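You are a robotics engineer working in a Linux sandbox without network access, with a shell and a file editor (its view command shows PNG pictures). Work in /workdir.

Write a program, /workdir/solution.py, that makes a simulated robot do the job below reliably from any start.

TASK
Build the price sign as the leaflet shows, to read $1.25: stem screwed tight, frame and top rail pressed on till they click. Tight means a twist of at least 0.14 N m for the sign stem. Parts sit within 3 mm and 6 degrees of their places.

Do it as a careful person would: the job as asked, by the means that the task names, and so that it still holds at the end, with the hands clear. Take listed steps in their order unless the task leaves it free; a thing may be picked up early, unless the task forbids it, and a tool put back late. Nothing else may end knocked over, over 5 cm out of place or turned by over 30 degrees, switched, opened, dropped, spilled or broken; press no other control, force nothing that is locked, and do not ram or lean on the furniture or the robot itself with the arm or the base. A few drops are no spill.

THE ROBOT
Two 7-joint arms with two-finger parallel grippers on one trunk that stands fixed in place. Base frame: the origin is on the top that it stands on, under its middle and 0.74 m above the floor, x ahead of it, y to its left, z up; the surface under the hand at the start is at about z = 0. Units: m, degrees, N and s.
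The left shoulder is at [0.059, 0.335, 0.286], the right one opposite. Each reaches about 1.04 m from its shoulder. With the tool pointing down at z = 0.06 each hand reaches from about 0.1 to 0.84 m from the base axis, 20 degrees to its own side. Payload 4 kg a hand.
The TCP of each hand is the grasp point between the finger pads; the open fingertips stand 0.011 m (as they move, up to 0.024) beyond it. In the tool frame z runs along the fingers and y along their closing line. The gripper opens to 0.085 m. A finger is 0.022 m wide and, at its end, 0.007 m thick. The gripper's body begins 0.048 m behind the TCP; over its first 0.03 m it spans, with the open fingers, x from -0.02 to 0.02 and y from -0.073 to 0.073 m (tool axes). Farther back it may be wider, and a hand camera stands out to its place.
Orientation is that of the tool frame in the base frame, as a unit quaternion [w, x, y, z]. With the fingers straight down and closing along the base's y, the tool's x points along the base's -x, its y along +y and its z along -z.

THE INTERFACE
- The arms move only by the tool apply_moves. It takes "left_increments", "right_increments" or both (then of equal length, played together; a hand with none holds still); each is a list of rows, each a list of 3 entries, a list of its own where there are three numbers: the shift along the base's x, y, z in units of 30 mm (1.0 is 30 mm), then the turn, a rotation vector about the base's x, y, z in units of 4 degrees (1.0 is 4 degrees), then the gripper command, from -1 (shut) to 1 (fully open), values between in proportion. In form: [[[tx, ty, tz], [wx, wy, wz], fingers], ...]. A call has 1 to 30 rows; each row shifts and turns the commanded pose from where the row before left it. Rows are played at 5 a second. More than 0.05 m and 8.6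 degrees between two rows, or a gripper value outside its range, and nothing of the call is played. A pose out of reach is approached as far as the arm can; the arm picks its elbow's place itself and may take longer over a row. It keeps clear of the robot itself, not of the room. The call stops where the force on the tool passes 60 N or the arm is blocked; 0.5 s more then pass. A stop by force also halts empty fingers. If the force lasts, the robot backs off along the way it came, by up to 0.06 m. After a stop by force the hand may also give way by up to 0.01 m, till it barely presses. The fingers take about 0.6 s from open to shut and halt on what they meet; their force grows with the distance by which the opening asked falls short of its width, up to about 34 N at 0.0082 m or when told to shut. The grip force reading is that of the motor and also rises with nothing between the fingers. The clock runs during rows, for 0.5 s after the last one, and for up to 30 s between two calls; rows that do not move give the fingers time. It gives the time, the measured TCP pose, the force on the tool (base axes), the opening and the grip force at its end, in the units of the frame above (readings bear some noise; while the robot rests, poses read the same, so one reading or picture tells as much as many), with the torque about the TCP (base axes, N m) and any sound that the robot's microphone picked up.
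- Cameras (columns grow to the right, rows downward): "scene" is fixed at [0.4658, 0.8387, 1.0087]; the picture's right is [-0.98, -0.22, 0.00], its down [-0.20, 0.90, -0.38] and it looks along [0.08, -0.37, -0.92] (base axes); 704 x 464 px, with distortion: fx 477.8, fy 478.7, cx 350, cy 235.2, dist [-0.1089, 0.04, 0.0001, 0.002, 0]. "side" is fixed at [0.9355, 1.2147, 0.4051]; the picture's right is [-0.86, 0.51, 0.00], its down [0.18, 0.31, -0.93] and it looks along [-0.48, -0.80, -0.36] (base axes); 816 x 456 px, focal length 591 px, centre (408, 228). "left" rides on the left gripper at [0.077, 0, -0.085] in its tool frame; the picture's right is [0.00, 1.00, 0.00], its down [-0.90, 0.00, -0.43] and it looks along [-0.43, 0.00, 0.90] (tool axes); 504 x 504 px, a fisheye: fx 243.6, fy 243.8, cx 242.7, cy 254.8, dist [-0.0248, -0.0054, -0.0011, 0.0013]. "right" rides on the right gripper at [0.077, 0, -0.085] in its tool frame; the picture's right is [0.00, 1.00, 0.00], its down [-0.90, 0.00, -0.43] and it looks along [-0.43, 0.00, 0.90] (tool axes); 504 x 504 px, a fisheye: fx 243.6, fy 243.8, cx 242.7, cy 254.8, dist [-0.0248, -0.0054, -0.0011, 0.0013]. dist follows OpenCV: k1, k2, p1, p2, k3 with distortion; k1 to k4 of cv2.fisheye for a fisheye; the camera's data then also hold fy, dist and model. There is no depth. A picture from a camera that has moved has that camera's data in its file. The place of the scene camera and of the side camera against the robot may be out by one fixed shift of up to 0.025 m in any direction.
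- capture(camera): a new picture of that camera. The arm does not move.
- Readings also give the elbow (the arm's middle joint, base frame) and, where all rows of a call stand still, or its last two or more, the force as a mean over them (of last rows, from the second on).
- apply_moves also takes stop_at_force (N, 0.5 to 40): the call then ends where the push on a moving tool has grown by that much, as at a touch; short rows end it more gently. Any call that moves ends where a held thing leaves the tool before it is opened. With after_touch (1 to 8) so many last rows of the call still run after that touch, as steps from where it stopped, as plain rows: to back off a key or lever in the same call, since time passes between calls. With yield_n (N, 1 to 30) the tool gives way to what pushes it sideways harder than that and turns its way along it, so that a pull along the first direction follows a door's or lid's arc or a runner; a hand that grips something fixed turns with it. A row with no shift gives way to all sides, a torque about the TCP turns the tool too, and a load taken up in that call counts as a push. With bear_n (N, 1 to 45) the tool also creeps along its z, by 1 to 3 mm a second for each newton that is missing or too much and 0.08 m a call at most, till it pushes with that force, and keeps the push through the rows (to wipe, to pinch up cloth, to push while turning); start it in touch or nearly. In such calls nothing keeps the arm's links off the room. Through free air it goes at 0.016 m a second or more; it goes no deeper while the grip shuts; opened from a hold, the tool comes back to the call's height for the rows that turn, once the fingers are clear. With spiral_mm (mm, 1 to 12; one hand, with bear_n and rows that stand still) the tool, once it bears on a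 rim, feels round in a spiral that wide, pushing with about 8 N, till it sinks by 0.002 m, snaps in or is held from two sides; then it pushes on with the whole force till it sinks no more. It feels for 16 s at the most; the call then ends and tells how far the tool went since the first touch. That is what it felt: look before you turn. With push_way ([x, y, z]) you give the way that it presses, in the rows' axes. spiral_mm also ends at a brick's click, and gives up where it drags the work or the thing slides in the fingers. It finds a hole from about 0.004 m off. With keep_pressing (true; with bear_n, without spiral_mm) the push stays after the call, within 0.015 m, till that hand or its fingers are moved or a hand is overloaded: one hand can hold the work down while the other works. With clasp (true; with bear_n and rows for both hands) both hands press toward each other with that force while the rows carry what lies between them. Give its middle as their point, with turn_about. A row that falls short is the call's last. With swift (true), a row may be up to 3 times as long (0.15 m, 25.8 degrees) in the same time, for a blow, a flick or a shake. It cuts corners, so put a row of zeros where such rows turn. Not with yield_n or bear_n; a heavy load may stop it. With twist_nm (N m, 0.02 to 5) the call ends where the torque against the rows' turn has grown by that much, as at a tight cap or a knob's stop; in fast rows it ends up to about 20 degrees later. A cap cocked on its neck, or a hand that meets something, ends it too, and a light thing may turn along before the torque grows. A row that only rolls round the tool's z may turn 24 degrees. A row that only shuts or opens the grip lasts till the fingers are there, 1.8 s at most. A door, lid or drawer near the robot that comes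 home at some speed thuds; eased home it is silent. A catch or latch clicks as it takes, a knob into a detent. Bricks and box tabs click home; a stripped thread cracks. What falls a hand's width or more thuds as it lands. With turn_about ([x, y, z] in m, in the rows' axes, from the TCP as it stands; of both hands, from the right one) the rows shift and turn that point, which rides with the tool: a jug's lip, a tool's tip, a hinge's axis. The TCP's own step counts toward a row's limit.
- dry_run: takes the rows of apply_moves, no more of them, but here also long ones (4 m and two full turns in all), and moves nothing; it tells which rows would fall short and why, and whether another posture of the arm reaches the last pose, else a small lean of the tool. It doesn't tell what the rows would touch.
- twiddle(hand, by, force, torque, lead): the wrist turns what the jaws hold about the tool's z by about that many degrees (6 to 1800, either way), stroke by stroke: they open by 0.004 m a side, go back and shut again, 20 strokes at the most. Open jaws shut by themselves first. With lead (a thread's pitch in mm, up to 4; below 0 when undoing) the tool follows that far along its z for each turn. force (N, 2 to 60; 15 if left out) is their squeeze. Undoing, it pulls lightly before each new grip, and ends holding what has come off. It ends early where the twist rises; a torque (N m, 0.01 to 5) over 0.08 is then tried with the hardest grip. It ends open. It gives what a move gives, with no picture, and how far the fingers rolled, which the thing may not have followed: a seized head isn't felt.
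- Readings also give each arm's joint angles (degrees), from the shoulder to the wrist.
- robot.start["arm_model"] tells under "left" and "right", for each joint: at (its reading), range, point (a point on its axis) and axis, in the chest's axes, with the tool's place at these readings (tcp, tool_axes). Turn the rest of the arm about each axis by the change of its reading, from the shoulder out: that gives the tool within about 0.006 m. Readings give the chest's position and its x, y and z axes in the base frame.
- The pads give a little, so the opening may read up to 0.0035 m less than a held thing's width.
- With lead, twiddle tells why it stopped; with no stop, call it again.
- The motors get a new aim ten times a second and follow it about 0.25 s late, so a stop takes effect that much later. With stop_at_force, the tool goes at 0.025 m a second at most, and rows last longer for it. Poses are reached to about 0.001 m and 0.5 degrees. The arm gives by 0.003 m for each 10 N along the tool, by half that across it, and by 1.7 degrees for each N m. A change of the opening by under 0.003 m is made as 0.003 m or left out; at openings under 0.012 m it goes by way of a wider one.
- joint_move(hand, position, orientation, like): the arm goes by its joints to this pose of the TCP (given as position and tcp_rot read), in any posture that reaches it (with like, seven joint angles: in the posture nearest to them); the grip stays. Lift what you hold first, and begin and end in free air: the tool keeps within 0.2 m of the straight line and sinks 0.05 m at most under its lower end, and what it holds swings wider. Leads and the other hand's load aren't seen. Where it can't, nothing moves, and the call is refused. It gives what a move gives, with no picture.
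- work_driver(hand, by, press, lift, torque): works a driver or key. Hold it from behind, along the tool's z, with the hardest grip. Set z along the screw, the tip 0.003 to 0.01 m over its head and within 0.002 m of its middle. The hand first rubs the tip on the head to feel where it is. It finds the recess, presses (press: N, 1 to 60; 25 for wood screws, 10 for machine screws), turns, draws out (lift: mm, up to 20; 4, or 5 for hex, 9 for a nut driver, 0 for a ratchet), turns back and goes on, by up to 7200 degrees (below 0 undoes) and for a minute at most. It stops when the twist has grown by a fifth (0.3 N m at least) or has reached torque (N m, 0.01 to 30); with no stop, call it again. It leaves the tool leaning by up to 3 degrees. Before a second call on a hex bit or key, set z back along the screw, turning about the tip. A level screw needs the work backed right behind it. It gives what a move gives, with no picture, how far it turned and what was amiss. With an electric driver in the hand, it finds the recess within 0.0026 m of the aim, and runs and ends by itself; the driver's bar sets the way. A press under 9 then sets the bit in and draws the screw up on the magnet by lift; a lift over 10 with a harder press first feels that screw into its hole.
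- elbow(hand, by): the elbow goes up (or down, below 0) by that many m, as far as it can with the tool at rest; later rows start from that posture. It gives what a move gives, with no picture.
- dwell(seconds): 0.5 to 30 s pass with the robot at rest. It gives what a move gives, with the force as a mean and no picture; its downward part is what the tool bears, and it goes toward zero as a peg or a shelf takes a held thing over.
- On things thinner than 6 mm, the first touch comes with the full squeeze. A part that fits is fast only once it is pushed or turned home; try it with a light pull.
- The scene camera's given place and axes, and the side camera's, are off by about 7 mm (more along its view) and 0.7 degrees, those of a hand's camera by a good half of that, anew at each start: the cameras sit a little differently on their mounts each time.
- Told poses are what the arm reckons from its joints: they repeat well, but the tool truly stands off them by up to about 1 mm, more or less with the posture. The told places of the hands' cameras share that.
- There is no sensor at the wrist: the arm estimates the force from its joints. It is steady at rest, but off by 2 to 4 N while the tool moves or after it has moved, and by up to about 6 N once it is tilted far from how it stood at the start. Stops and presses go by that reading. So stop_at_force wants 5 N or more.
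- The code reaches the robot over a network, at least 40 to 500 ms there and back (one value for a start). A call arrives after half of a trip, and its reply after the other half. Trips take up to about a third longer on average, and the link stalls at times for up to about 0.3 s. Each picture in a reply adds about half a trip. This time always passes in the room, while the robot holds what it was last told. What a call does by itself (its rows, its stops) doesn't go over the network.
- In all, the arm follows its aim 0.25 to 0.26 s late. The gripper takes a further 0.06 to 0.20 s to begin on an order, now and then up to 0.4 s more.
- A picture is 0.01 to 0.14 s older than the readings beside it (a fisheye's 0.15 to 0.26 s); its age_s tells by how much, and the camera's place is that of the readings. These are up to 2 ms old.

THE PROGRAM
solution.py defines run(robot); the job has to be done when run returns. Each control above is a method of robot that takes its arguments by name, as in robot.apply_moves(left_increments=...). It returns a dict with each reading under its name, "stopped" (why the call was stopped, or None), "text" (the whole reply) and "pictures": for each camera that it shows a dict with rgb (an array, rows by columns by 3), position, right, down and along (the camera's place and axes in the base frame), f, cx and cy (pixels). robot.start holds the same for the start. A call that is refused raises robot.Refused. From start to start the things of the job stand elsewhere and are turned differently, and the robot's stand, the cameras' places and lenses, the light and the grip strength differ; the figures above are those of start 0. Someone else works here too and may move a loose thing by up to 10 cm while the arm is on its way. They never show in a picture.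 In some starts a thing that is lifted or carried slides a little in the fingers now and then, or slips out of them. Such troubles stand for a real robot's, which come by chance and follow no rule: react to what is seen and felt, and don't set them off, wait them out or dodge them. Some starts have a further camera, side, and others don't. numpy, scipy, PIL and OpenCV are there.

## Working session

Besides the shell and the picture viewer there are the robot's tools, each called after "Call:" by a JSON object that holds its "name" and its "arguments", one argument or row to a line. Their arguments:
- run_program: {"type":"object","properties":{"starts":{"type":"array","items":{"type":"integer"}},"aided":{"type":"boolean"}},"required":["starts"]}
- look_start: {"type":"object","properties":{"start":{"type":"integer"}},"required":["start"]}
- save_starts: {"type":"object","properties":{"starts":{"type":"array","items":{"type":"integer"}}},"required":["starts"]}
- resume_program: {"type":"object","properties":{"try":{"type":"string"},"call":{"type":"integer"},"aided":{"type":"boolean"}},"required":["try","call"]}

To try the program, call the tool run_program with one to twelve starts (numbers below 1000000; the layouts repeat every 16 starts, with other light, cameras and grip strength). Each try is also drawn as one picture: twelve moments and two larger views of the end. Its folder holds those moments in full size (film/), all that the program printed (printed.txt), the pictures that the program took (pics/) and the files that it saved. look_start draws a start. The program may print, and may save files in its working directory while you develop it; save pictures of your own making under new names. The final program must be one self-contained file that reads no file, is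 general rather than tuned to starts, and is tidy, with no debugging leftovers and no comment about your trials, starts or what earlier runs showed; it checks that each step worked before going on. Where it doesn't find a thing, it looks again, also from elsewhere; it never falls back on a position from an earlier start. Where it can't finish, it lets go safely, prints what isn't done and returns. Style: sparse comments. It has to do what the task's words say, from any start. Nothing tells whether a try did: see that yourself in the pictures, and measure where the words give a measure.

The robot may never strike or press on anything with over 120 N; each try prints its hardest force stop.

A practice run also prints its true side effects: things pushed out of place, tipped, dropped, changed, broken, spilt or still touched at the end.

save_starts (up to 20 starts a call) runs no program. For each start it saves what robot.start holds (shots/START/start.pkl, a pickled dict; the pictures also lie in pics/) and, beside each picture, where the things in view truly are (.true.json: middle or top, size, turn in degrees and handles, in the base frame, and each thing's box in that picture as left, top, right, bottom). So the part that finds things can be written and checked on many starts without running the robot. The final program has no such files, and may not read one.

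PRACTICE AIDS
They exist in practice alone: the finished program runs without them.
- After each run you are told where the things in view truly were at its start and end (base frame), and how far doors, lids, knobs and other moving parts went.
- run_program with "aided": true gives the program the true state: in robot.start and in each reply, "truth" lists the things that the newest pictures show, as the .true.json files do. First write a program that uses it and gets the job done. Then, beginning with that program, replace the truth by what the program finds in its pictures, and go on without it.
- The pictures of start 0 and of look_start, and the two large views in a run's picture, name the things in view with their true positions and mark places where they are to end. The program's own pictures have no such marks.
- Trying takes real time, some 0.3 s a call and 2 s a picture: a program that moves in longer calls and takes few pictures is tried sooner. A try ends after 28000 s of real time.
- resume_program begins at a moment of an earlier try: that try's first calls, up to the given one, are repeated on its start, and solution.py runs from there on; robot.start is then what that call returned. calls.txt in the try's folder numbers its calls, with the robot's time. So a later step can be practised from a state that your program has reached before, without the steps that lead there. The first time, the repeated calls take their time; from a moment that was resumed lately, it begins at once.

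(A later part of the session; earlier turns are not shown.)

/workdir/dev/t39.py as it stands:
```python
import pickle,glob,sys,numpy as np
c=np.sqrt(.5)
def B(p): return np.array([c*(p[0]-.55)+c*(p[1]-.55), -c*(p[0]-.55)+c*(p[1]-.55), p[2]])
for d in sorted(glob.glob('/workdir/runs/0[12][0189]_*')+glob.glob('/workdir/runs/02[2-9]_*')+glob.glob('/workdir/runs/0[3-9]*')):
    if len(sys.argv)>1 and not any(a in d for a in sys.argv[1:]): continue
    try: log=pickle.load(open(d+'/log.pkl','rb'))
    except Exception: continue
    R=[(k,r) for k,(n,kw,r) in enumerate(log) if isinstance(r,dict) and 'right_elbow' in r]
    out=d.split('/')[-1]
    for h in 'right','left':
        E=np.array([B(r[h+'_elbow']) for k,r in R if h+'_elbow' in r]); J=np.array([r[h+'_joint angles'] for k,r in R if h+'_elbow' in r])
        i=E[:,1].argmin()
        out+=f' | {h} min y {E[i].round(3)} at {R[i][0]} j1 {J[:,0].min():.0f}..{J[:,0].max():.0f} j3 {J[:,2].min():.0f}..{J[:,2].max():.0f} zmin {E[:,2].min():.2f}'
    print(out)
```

Call:
{"name": "run_program", "arguments": {
  "starts": [54,43,33,32,42,34,35,40,46,47],
  "aided": true
}}

```text
start 54: the program ran to its end; ended at 900 s after 339 calls; force stops 0; side effects: none; picture: runs/024_start54/film.png
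truly, at the start (base frame, m): sign foot middle [0.612, 0.441, 0.016], turned -47.0 degrees; sale flash middle [0.772, 0.636, 0.044], turned -154.0 degrees; dollar tile middle [0.363, 0.379, 0.038], turned -135.0 degrees; numeral one tile middle [0.463, 0.381, 0.038], turned -135.0 degrees; numeral two tile middle [0.413, 0.33, 0.038], turned -135.0 degrees; numeral five tile middle [0.364, 0.479, 0.038], turned -135.0 degrees; sign stem middle [0.508, 0.582, 0.012], turned -5.0 degrees; sign frame middle [0.769, 0.551, 0.059], turned -154.0 degrees; top rail middle [0.622, 0.726, 0.008], turned -122.0 degrees; numeral seven tile middle [0.414, 0.43, 0.038], turned -135.0 degrees; numeral nine tile middle [0.313, 0.428, 0.038], turned -135.0 degrees; numeral block middle [0.388, 0.405, 0.01], turned -135.0 degrees; orange t-shirt middle [0.089, 0.135, 0.035], its own corners (two of the hem, then the upper outer ends) [[0.007, 0.193, 0.002], [0.052, 0.114, 0.001], [0.088, 0.036, 0.001], [0.12, 0.222, 0.001]], the middle of its top edge [0.185, 0.094, 0.01], 22% lying open
truly, at the end (base frame, m): sign foot middle [0.612, 0.441, 0.016], turned -48.0 degrees; sale flash middle [0.612, 0.442, 0.22], turned -136.0 degrees; dollar tile middle [0.659, 0.489, 0.136], turned -135.0 degrees; numeral one tile middle [0.627, 0.457, 0.136], turned -135.0 degrees; numeral two tile middle [0.596, 0.426, 0.136], turned -135.0 degrees; numeral five tile middle [0.564, 0.393, 0.136], turned -135.0 degrees; sign stem middle [0.612, 0.441, 0.056], turned 108.0 degrees; sign frame middle [0.612, 0.441, 0.129], turned -135.0 degrees; top rail middle [0.612, 0.441, 0.185], turned 45.0 degrees; numeral seven tile middle [0.414, 0.43, 0.038], turned -135.0 degrees; numeral nine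 tile middle [0.314, 0.428, 0.038], turned -135.0 degrees; numeral block middle [0.389, 0.404, 0.01], turned -135.0 degrees; orange t-shirt middle [0.089, 0.135, 0.035], its own corners (two of the hem, then the upper outer ends) [[0.007, 0.193, 0.002], [0.052, 0.114, 0.001], [0.088, 0.036, 0.001], [0.12, 0.222, 0.001]], the middle of its top edge [0.185, 0.094, 0.01], 22% lying open
The sign is built.
REAL 1234 s, CPU 82 s, SIM 899 s

start 43: the program ran to its end; ended at 860 s after 360 calls; force stops 0; side effects: none; picture: runs/024_start43/film.png
truly, at the start (base frame, m): sign foot middle [0.607, 0.432, 0.016], turned -158.0 degrees; sale flash middle [0.78, 0.625, 0.044], turned -131.0 degrees; dollar tile middle [0.366, 0.355, 0.038], turned -141.0 degrees; numeral one tile middle [0.466, 0.346, 0.038], turned -141.0 degrees; numeral two tile middle [0.41, 0.3, 0.038], turned -141.0 degrees; numeral five tile middle [0.378, 0.455, 0.038], turned -141.0 degrees; sign stem middle [0.488, 0.597, 0.012], turned -109.0 degrees; sign frame middle [0.81, 0.545, 0.059], turned -131.0 degrees; top rail middle [0.66, 0.73, 0.008], turned -173.0 degrees; numeral seven tile middle [0.422, 0.4, 0.038], turned -141.0 degrees; numeral nine tile middle [0.322, 0.409, 0.038], turned -141.0 degrees; numeral block middle [0.394, 0.377, 0.01], turned -141.0 degrees; orange t-shirt middle [0.089, 0.135, 0.035], its own corners (two of the hem, then the upper outer ends) [[0.007, 0.193, 0.002], [0.052, 0.114, 0.001], [0.088, 0.036, 0.001], [0.12, 0.222, 0.001]], the middle of its top edge [0.185, 0.094, 0.01], 22% lying open
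truly, at the end (base frame, m): sign foot middle [0.607, 0.432, 0.016], turned -158.0 degrees; sale flash middle [0.607, 0.432, 0.22], turned -134.0 degrees; dollar tile middle [0.654, 0.48, 0.136], turned -135.0 degrees; numeral one tile middle [0.623, 0.448, 0.136], turned -134.0 degrees; numeral two tile middle [0.591, 0.416, 0.136], turned -135.0 degrees; numeral five tile middle [0.559, 0.384, 0.136], turned -134.0 degrees; sign stem middle [0.607, 0.432, 0.056], turned 116.0 degrees; sign frame middle [0.607, 0.432, 0.129], turned -135.0 degrees; top rail middle [0.607, 0.432, 0.185], turned 45.0 degrees; numeral nine tile middle [0.322, 0.409, 0.038], turned -141.0 degrees; numeral seven tile middle [0.422, 0.4, 0.038], turned -141.0 degrees; numeral block middle [0.394, 0.378, 0.01], turned -141.0 degrees; orange t-shirt middle [0.089, 0.135, 0.035], its own corners (two of the hem, then the upper outer ends) [[0.007, 0.193, 0.002], [0.052, 0.114, 0.001], [0.088, 0.036, 0.001], [0.12, 0.222, 0.001]], the middle of its top edge [0.185, 0.094, 0.01], 22% lying open
The sign is built.
REAL 1192 s, CPU 88 s, SIM 860 s

start 33: the program ran to its end; ended at 849 s after 386 calls; force stops 0; side effects: none; picture: runs/024_start33/film.png
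truly, at the start (base frame, m): sign foot middle [0.619, 0.431, 0.016], turned -151.0 degrees; sale flash middle [0.791, 0.645, 0.044], turned -145.0 degrees; dollar tile middle [0.399, 0.307, 0.038], turned -143.0 degrees; numeral one tile middle [0.498, 0.294, 0.038], turned -143.0 degrees; numeral two tile middle [0.441, 0.251, 0.038], turned -143.0 degrees; numeral five tile middle [0.414, 0.406, 0.038], turned -143.0 degrees; sign stem middle [0.696, 0.687, 0.012], turned 74.0 degrees; sign frame middle [0.802, 0.561, 0.059], turned -145.0 degrees; top rail middle [0.586, 0.705, 0.008], turned 25.0 degrees; numeral seven tile middle [0.456, 0.35, 0.038], turned -143.0 degrees; numeral nine tile middle [0.357, 0.363, 0.038], turned -143.0 degrees; orange t-shirt middle [0.089, 0.135, 0.035], its own corners (two of the hem, then the upper outer ends) [[0.007, 0.193, 0.002], [0.052, 0.114, 0.001], [0.088, 0.036, 0.001], [0.12, 0.222, 0.001]], the middle of its top edge [0.184, 0.094, 0.01], 22% lying open; numeral block middle [0.428, 0.328, 0.01], turned -143.0 degrees; fitting block middle [0.779, 0.593, 0.01], turned -145.0 degrees
truly, at the end (base frame, m): sign foot middle [0.615, 0.436, 0.016], turned -150.0 degrees; sale flash middle [0.615, 0.437, 0.22], turned -136.0 degrees; dollar tile middle [0.663, 0.484, 0.136], turned -135.0 degrees; numeral one tile middle [0.631, 0.453, 0.136], turned -135.0 degrees; numeral two tile middle [0.599, 0.421, 0.136], turned -135.0 degrees; numeral five tile middle [0.566, 0.388, 0.136], turned -135.0 degrees; sign stem middle [0.615, 0.436, 0.056], turned 126.0 degrees; sign frame middle [0.615, 0.436, 0.129], turned -135.0 degrees; top rail middle [0.615, 0.436, 0.185], turned 45.0 degrees; numeral nine tile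 middle [0.356, 0.364, 0.038], turned -144.0 degrees; numeral seven tile middle [0.456, 0.35, 0.038], turned -144.0 degrees; orange t-shirt middle [0.089, 0.135, 0.035], its own corners (two of the hem, then the upper outer ends) [[0.007, 0.193, 0.002], [0.052, 0.114, 0.001], [0.088, 0.036, 0.001], [0.12, 0.222, 0.001]], the middle of its top edge [0.184, 0.094, 0.01], 22% lying open; numeral block middle [0.427, 0.329, 0.01], turned -144.0 degrees
Trouble: the stem is not where it was seen
The sign is built.
REAL 1195 s, CPU 95 s, SIM 849 s

start 32: the program ran to its end; ended at 820 s after 360 calls; force stops 0; side effects: none; picture: runs/024_start32/film.png
truly, at the start (base frame, m): sign foot middle [0.603, 0.432, 0.016], turned 150.0 degrees; sale flash middle [0.745, 0.639, 0.044], turned -129.0 degrees; dollar tile middle [0.444, 0.249, 0.038], turned -137.0 degrees; numeral one tile middle [0.544, 0.247, 0.038], turned -137.0 degrees; numeral two tile middle [0.492, 0.198, 0.038], turned -137.0 degrees; numeral five tile middle [0.449, 0.349, 0.038], turned -137.0 degrees; sign stem middle [0.471, 0.576, 0.012], turned 78.0 degrees; sign frame middle [0.778, 0.56, 0.059], turned -129.0 degrees; top rail middle [0.633, 0.716, 0.008], turned -96.0 degrees; numeral nine tile middle [0.396, 0.3, 0.038], turned -137.0 degrees; numeral seven tile middle [0.497, 0.298, 0.038], turned -137.0 degrees; numeral block middle [0.47, 0.273, 0.01], turned -137.0 degrees; orange t-shirt middle [0.089, 0.135, 0.035], its own corners (two of the hem, then the upper outer ends) [[0.007, 0.193, 0.002], [0.052, 0.114, 0.001], [0.088, 0.036, 0.001], [0.12, 0.222, 0.001]], the middle of its top edge [0.185, 0.094, 0.01], 22% lying open; fitting block middle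 [0.747, 0.586, 0.01], turned -129.0 degrees
truly, at the end (base frame, m): sign foot middle [0.604, 0.433, 0.016], turned 143.0 degrees; sale flash middle [0.604, 0.433, 0.22], turned -135.0 degrees; dollar tile middle [0.651, 0.48, 0.136], turned -135.0 degrees; numeral one tile middle [0.62, 0.448, 0.136], turned -135.0 degrees; numeral two tile middle [0.589, 0.417, 0.136], turned -135.0 degrees; numeral five tile middle [0.556, 0.384, 0.136], turned -135.0 degrees; sign stem middle [0.604, 0.433, 0.056], turned 78.0 degrees; sign frame middle [0.604, 0.433, 0.129], turned -135.0 degrees; top rail middle [0.604, 0.433, 0.185], turned 45.0 degrees; orange t-shirt middle [0.089, 0.135, 0.035], its own corners (two of the hem, then the upper outer ends) [[0.007, 0.193, 0.002], [0.052, 0.114, 0.001], [0.088, 0.036, 0.001], [0.12, 0.222, 0.001]], the middle of its top edge [0.185, 0.094, 0.01], 22% lying open; numeral nine tile middle [0.396, 0.3, 0.038], turned -137.0 degrees; numeral seven tile middle [0.497, 0.298, 0.038], turned -137.0 degrees; numeral block middle [0.47, 0.273, 0.01], turned -137.0 degrees
Trouble: the stem is not where it was seen
The sign is built.
REAL 1128 s, CPU 86 s, SIM 820 s

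start 42: the program ran to its end; ended at 764 s after 356 calls; force stops 0; side effects: none; picture: runs/024_start42/film.png
truly, at the start (base frame, m): sign foot middle [0.493, 0.545, 0.016], turned 15.0 degrees; sale flash middle [0.74, 0.677, 0.044], turned -128.0 degrees; dollar tile middle [0.392, 0.316, 0.038], turned -140.0 degrees; numeral one tile middle [0.492, 0.308, 0.038], turned -140.0 degrees; numeral two tile middle [0.437, 0.262, 0.038], turned -140.0 degrees; numeral five tile middle [0.403, 0.416, 0.038], turned -140.0 degrees; sign stem middle [0.601, 0.41, 0.012], turned 90.0 degrees; sign frame middle [0.775, 0.599, 0.059], turned -128.0 degrees; top rail middle [0.633, 0.734, 0.008], turned -109.0 degrees; numeral nine tile middle [0.347, 0.37, 0.038], turned -140.0 degrees; numeral seven tile middle [0.447, 0.362, 0.038], turned -140.0 degrees; numeral block middle [0.42, 0.339, 0.01], turned -140.0 degrees; orange t-shirt middle [0.089, 0.135, 0.035], its own corners (two of the hem, then the upper outer ends) [[0.007, 0.193, 0.002], [0.052, 0.114, 0.001], [0.088, 0.036, 0.001], [0.12, 0.222, 0.001]], the middle of its top edge [0.185, 0.094, 0.01], 22% lying open
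truly, at the end (base frame, m): sign foot middle [0.493, 0.545, 0.016], turned 14.0 degrees; sale flash middle [0.493, 0.545, 0.22], turned -135.0 degrees; dollar tile middle [0.541, 0.592, 0.136], turned -135.0 degrees; numeral one tile middle [0.509, 0.561, 0.136], turned -135.0 degrees; numeral two tile middle [0.477, 0.53, 0.136], turned -135.0 degrees; numeral five tile middle [0.445, 0.497, 0.136], turned -135.0 degrees; sign stem middle [0.493, 0.545, 0.056], turned 120.0 degrees; sign frame middle [0.493, 0.545, 0.129], turned -135.0 degrees; top rail middle [0.493, 0.545, 0.185], turned 45.0 degrees; numeral nine tile middle [0.347, 0.37, 0.038], turned -140.0 degrees; numeral seven tile middle [0.447, 0.362, 0.038], turned -140.0 degrees; orange t-shirt middle [0.089, 0.135, 0.035], its own corners (two of the hem, then the upper outer ends) [[0.007, 0.193, 0.002], [0.052, 0.114, 0.001], [0.088, 0.036, 0.001], [0.12, 0.222, 0.001]], the middle of its top edge [0.185, 0.094, 0.01], 22% lying open; numeral block middle [0.42, 0.339, 0.01], turned -140.0 degrees
The sign is built.
REAL 1100 s, CPU 83 s, SIM 764 s

start 34: the program ran to its end; ended at 729 s after 340 calls; force stops 0; side effects: none; picture: runs/024_start34/film.png
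truly, at the start (base frame, m): sign foot middle [0.449, 0.556, 0.016], turned 43.0 degrees; sale flash middle [0.754, 0.598, 0.044], turned -131.0 degrees; dollar tile middle [0.399, 0.304, 0.038], turned -137.0 degrees; numeral one tile middle [0.5, 0.303, 0.038], turned -137.0 degrees; numeral two tile middle [0.447, 0.254, 0.038], turned -137.0 degrees; numeral five tile middle [0.404, 0.405, 0.038], turned -137.0 degrees; sign stem middle [0.592, 0.644, 0.012], turned -117.0 degrees; sign frame middle [0.784, 0.518, 0.059], turned -131.0 degrees; top rail middle [0.58, 0.401, 0.008], turned -3.0 degrees; numeral seven tile middle [0.452, 0.354, 0.038], turned -137.0 degrees; numeral nine tile middle [0.351, 0.355, 0.038], turned -137.0 degrees; orange t-shirt middle [0.089, 0.135, 0.035], its own corners (two of the hem, then the upper outer ends) [[0.007, 0.193, 0.002], [0.052, 0.114, 0.001], [0.088, 0.036, 0.001], [0.12, 0.222, 0.001]], the middle of its top edge [0.185, 0.094, 0.01], 22% lying open; numeral block middle [0.426, 0.329, 0.01], turned -137.0 degrees; fitting block middle [0.754, 0.545, 0.01], turned -131.0 degrees
truly, at the end (base frame, m): sign foot middle [0.449, 0.556, 0.016], turned 42.0 degrees; sale flash middle [0.449, 0.556, 0.22], turned -135.0 degrees; dollar tile middle [0.496, 0.604, 0.136], turned -135.0 degrees; numeral one tile middle [0.464, 0.572, 0.136], turned -135.0 degrees; numeral two tile middle [0.433, 0.54, 0.136], turned -135.0 degrees; numeral five tile middle [0.401, 0.507, 0.136], turned -135.0 degrees; sign stem middle [0.449, 0.556, 0.056], turned 142.0 degrees; sign frame middle [0.449, 0.556, 0.129], turned -135.0 degrees; top rail middle [0.449, 0.556, 0.185], turned 45.0 degrees; numeral nine tile middle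 [0.351, 0.356, 0.038], turned -137.0 degrees; numeral seven tile middle [0.452, 0.354, 0.038], turned -137.0 degrees; orange t-shirt middle [0.089, 0.135, 0.035], its own corners (two of the hem, then the upper outer ends) [[0.007, 0.193, 0.002], [0.052, 0.114, 0.001], [0.088, 0.036, 0.001], [0.12, 0.222, 0.001]], the middle of its top edge [0.185, 0.094, 0.01], 22% lying open; numeral block middle [0.425, 0.329, 0.01], turned -137.0 degrees
The sign is built.
REAL 1067 s, CPU 80 s, SIM 729 s

start 35: the program ran to its end; ended at 914 s after 372 calls; force stops 0; side effects: none; picture: runs/024_start35/film.png
truly, at the start (base frame, m): sign foot middle [0.559, 0.481, 0.016], turned -34.0 degrees; sale flash middle [0.762, 0.647, 0.044], turned -159.0 degrees; dollar tile middle [0.405, 0.277, 0.038], turned -130.0 degrees; numeral one tile middle [0.505, 0.287, 0.038], turned -130.0 degrees; numeral two tile middle [0.458, 0.232, 0.038], turned -130.0 degrees; numeral five tile middle [0.398, 0.377, 0.038], turned -130.0 degrees; sign stem middle [0.584, 0.313, 0.012], turned -53.0 degrees; sign frame middle [0.752, 0.562, 0.059], turned -159.0 degrees; top rail middle [0.599, 0.687, 0.008], turned 35.0 degrees; numeral nine tile middle [0.352, 0.323, 0.038], turned -130.0 degrees; numeral seven tile middle [0.452, 0.332, 0.038], turned -130.0 degrees; numeral block middle [0.428, 0.305, 0.01], turned -130.0 degrees; orange t-shirt middle [0.089, 0.135, 0.035], its own corners (two of the hem, then the upper outer ends) [[0.007, 0.193, 0.002], [0.052, 0.114, 0.001], [0.088, 0.036, 0.001], [0.12, 0.222, 0.001]], the middle of its top edge [0.185, 0.094, 0.01], 22% lying open
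truly, at the end (base frame, m): sign foot middle [0.56, 0.481, 0.016], turned -34.0 degrees; sale flash middle [0.56, 0.48, 0.22], turned -135.0 degrees; dollar tile middle [0.607, 0.529, 0.136], turned -135.0 degrees; numeral one tile middle [0.575, 0.497, 0.136], turned -135.0 degrees; numeral two tile middle [0.544, 0.465, 0.136], turned -135.0 degrees; numeral five tile middle [0.511, 0.432, 0.136], turned -135.0 degrees; sign stem middle [0.56, 0.481, 0.056], turned -7.0 degrees; sign frame middle [0.56, 0.481, 0.129], turned -135.0 degrees; top rail middle [0.56, 0.481, 0.185], turned 45.0 degrees; orange t-shirt middle [0.089, 0.135, 0.035], its own corners (two of the hem, then the upper outer ends) [[0.007, 0.193, 0.002], [0.052, 0.114, 0.001], [0.088, 0.036, 0.001], [0.12, 0.222, 0.001]], the middle of its top edge [0.185, 0.094, 0.01], 22% lying open; numeral seven tile middle [0.451, 0.332, 0.038], turned -131.0 degrees; numeral nine tile middle [0.351, 0.323, 0.038], turned -131.0 degrees; numeral block middle [0.428, 0.305, 0.01], turned -131.0 degrees
Trouble: the stem slipped out of the fingers
The sign is built.
REAL 1278 s, CPU 97 s, SIM 914 s

start 40: the program ran to its end; ended at 822 s after 343 calls; force stops 0; side effects: none; picture: runs/024_start40/film.png
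truly, at the start (base frame, m): sign foot middle [0.496, 0.518, 0.016], turned -33.0 degrees; sale flash middle [0.711, 0.632, 0.044], turned -126.0 degrees; dollar tile middle [0.359, 0.357, 0.038], turned -132.0 degrees; numeral one tile middle [0.459, 0.365, 0.038], turned -132.0 degrees; numeral two tile middle [0.411, 0.311, 0.038], turned -132.0 degrees; numeral five tile middle [0.354, 0.458, 0.038], turned -132.0 degrees; sign stem middle [0.591, 0.69, 0.012], turned -131.0 degrees; sign frame middle [0.749, 0.556, 0.059], turned -126.0 degrees; top rail middle [0.66, 0.674, 0.011], turned -135.0 degrees; numeral seven tile middle [0.406, 0.411, 0.038], turned -132.0 degrees; numeral nine tile middle [0.306, 0.404, 0.038], turned -132.0 degrees; numeral block middle [0.383, 0.384, 0.01], turned -132.0 degrees; fitting block middle [0.716, 0.579, 0.01], turned -126.0 degrees; orange t-shirt middle [0.089, 0.135, 0.035], its own corners (two of the hem, then the upper outer ends) [[0.007, 0.193, 0.002], [0.052, 0.114, 0.001], [0.088, 0.036, 0.001], [0.12, 0.222, 0.001]], the middle of its top edge [0.185, 0.094, 0.01], 22% lying open
truly, at the end (base frame, m): sign foot middle [0.497, 0.519, 0.016], turned -36.0 degrees; sale flash middle [0.496, 0.519, 0.22], turned -135.0 degrees; dollar tile middle [0.544, 0.567, 0.136], turned -135.0 degrees; numeral one tile middle [0.512, 0.535, 0.136], turned -135.0 degrees; numeral two tile middle [0.481, 0.504, 0.136], turned -135.0 degrees; numeral five tile middle [0.448, 0.471, 0.136], turned -135.0 degrees; sign stem middle [0.497, 0.519, 0.056], turned 121.0 degrees; sign frame middle [0.497, 0.519, 0.129], turned -135.0 degrees; top rail middle [0.497, 0.519, 0.185], turned -135.0 degrees; numeral seven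 tile middle [0.406, 0.412, 0.038], turned -132.0 degrees; numeral nine tile middle [0.306, 0.404, 0.038], turned -132.0 degrees; numeral block middle [0.382, 0.385, 0.01], turned -132.0 degrees; orange t-shirt middle [0.089, 0.135, 0.035], its own corners (two of the hem, then the upper outer ends) [[0.007, 0.193, 0.002], [0.052, 0.114, 0.001], [0.088, 0.036, 0.001], [0.12, 0.222, 0.001]], the middle of its top edge [0.185, 0.094, 0.01], 22% lying open; fitting block middle [0.716, 0.579, 0.01], turned -126.0 degrees
The sign is built.
REAL 1156 s, CPU 82 s, SIM 822 s

start 46: the program ran to its end; ended at 852 s after 361 calls; force stops 0; side effects: none; picture: runs/024_start46/film.png
truly, at the start (base frame, m): sign foot middle [0.615, 0.427, 0.016], turned -62.0 degrees; sale flash middle [0.718, 0.699, 0.044], turned -133.0 degrees; dollar tile middle [0.424, 0.335, 0.038], turned -132.0 degrees; numeral one tile middle [0.524, 0.341, 0.038], turned -132.0 degrees; numeral two tile middle [0.476, 0.288, 0.038], turned -132.0 degrees; numeral five tile middle [0.421, 0.435, 0.038], turned -132.0 degrees; sign stem middle [0.514, 0.504, 0.012], turned -25.0 degrees; sign frame middle [0.746, 0.619, 0.059], turned -133.0 degrees; top rail middle [0.592, 0.709, 0.008], turned -157.0 degrees; numeral nine tile middle [0.372, 0.382, 0.038], turned -132.0 degrees; numeral seven tile middle [0.473, 0.388, 0.038], turned -132.0 degrees; numeral block middle [0.448, 0.361, 0.01], turned -132.0 degrees; orange t-shirt middle [0.089, 0.135, 0.035], its own corners (two of the hem, then the upper outer ends) [[0.007, 0.193, 0.002], [0.052, 0.114, 0.001], [0.088, 0.036, 0.001], [0.12, 0.222, 0.001]], the middle of its top edge [0.185, 0.094, 0.01], 22%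 lying open; leaflet middle [0.698, 0.231, 0.133], turned -135.0 degrees
truly, at the end (base frame, m): sign foot middle [0.615, 0.427, 0.016], turned -64.0 degrees; sale flash middle [0.615, 0.427, 0.22], turned -135.0 degrees; dollar tile middle [0.662, 0.475, 0.136], turned -135.0 degrees; numeral one tile middle [0.631, 0.444, 0.136], turned -135.0 degrees; numeral two tile middle [0.599, 0.412, 0.136], turned -135.0 degrees; numeral five tile middle [0.566, 0.38, 0.136], turned -135.0 degrees; sign stem middle [0.615, 0.427, 0.056], turned 115.0 degrees; sign frame middle [0.615, 0.427, 0.129], turned -135.0 degrees; top rail middle [0.615, 0.427, 0.185], turned 45.0 degrees; numeral nine tile middle [0.373, 0.382, 0.038], turned -132.0 degrees; numeral seven tile middle [0.473, 0.388, 0.038], turned -132.0 degrees; orange t-shirt middle [0.089, 0.135, 0.035], its own corners (two of the hem, then the upper outer ends) [[0.007, 0.193, 0.002], [0.052, 0.114, 0.001], [0.088, 0.036, 0.001], [0.12, 0.222, 0.001]], the middle of its top edge [0.185, 0.094, 0.01], 22% lying open; numeral block middle [0.449, 0.361, 0.01], turned -132.0 degrees; fitting block middle [0.716, 0.646, 0.01], turned -133.0 degrees
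Trouble: the stem is not tight
The sign is built.
REAL 1185 s, CPU 84 s, SIM 852 s

start 47: the program ran to its end; ended at 744 s after 345 calls; force stops 0; side effects: none; picture: runs/024_start47/film.png
truly, at the start (base frame, m): sign foot middle [0.592, 0.521, 0.016], turned -143.0 degrees; sale flash middle [0.73, 0.752, 0.044], turned -119.0 degrees; dollar tile middle [0.502, 0.33, 0.038], turned -142.0 degrees; numeral one tile middle [0.602, 0.32, 0.038], turned -142.0 degrees; numeral two tile middle [0.545, 0.275, 0.038], turned -142.0 degrees; numeral five tile middle [0.515, 0.43, 0.038], turned -142.0 degrees; sign stem middle [0.375, 0.417, 0.012], turned -35.0 degrees; sign frame middle [0.777, 0.681, 0.059], turned -119.0 degrees; top rail middle [0.482, 0.583, 0.008], turned 46.0 degrees; numeral nine tile middle [0.458, 0.385, 0.038], turned -142.0 degrees; numeral seven tile middle [0.558, 0.375, 0.038], turned -142.0 degrees; orange t-shirt middle [0.125, 0.17, 0.035], its own corners (two of the hem, then the upper outer ends) [[0.042, 0.229, 0.002], [0.087, 0.149, 0.001], [0.123, 0.071, 0.001], [0.155, 0.258, 0.001]], the middle of its top edge [0.22, 0.129, 0.01], 22% lying open; numeral block middle [0.53, 0.352, 0.01], turned -142.0 degrees
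truly, at the end (base frame, m): sign foot middle [0.592, 0.521, 0.016], turned -143.0 degrees; sale flash middle [0.592, 0.521, 0.22], turned -136.0 degrees; dollar tile middle [0.64, 0.568, 0.136], turned -136.0 degrees; numeral one tile middle [0.608, 0.537, 0.136], turned -136.0 degrees; numeral two tile middle [0.576, 0.505, 0.136], turned -136.0 degrees; numeral five tile middle [0.544, 0.474, 0.136], turned -135.0 degrees; sign stem middle [0.592, 0.521, 0.056], turned 136.0 degrees; sign frame middle [0.592, 0.521, 0.129], turned -136.0 degrees; top rail middle [0.592, 0.521, 0.185], turned 44.0 degrees; numeral nine tile middle [0.458, 0.385, 0.038], turned -142.0 degrees; orange t-shirt middle [0.125, 0.17, 0.035], its own corners (two of the hem, then the upper outer ends) [[0.042, 0.229, 0.002], [0.087, 0.149, 0.001], [0.123, 0.071, 0.001], [0.155, 0.258, 0.001]], the middle of its top edge [0.22, 0.129, 0.01], 22% lying open; numeral seven tile middle [0.558, 0.375, 0.038], turned -142.0 degrees; numeral block middle [0.53, 0.353, 0.01], turned -142.0 degrees
The sign is built.
REAL 1086 s, CPU 83 s, SIM 744 s
```

```bash
cd /workdir; ls; ls runs | tail -30; wc -l src/*.py; cd dev; OMP_NUM_THREADS=1 python t39.py 024 2>&1 | tail -20
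```

```text
dev
pics
runs
shots
solution.py
src
start0
021_start12
021_start13
021_start14
021_start19
021_start2
021_start24
021_start31
021_start38
023_start11
023_start16
023_start17
023_start20
023_start21
023_start22
023_start23
023_start25
023_start26
023_start27
023_start28
023_start29
024_start32
024_start33
024_start34
024_start35
024_start40
024_start42
024_start43
024_start46
024_start47
024_start54
   209 src/a_geom.py
   209 src/b_parts.py
   237 src/c_vision.py
   149 src/d_search.py
   252 src/e_arm.py
   261 src/f_cell.py
   430 src/g_handling.py
   203 src/h_job.py
  1950 total
024_start32 | right min y [-0.644 -0.326  0.549] at 104 j1 37..100 j3 -10..39 zmin 0.43 | left min y [-0.25  -0.093  0.467] at 97 j1 -97..36 j3 -74..52 zmin 0.36
024_start33 | right min y [-0.695 -0.311  0.604] at 283 j1 28..107 j3 -28..42 zmin 0.34 | left min y [-0.306 -0.134  0.467] at 64 j1 -88..32 j3 -53..46 zmin 0.37
024_start34 | right min y [-0.805 -0.28   0.673] at 0 j1 45..88 j3 -4..32 zmin 0.45 | left min y [-0.2   -0.056  0.444] at 81 j1 -86..28 j3 -43..52 zmin 0.41
024_start35 | right min y [-0.629 -0.307  0.533] at 166 j1 41..87 j3 -3..35 zmin 0.48 | left min y [-0.313 -0.132  0.479] at 64 j1 -78..41 j3 -44..56 zmin 0.43
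024_start40 | right min y [-0.619 -0.305  0.518] at 136 j1 41..90 j3 -2..32 zmin 0.43 | left min y [-0.25  -0.082  0.484] at 314 j1 -94..52 j3 -61..80 zmin 0.27
024_start42 | right min y [-0.607 -0.296  0.501] at 136 j1 43..105 j3 -3..45 zmin 0.40 | left min y [-0.216 -0.053  0.475] at 84 j1 -76..27 j3 -50..47 zmin 0.40
024_start43 | right min y [-0.866 -0.383  0.68 ] at 110 j1 38..174 j3 -5..108 zmin 0.35 | left min y [-0.228 -0.081  0.453] at 79 j1 -56..33 j3 -39..43 zmin 0.40
024_start46 | right min y [-0.672 -0.312  0.583] at 339 j1 39..109 j3 -5..41 zmin 0.36 | left min y [-0.285 -0.049  0.555] at 68 j1 -74..31 j3 -60..43 zmin 0.37
024_start47 | right min y [-0.629 -0.315  0.532] at 134 j1 39..80 j3 -6..33 zmin 0.42 | left min y [-0.352 -0.087  0.563] at 26 j1 -78..20 j3 -37..44 zmin 0.43
024_start54 | right min y [-0.638 -0.307  0.543] at 89 j1 40..101 j3 -12..42 zmin 0.41 | left min y [-0.409 -0.052  0.616] at 98 j1 -66..33 j3 -46..49 zmin 0.40
```

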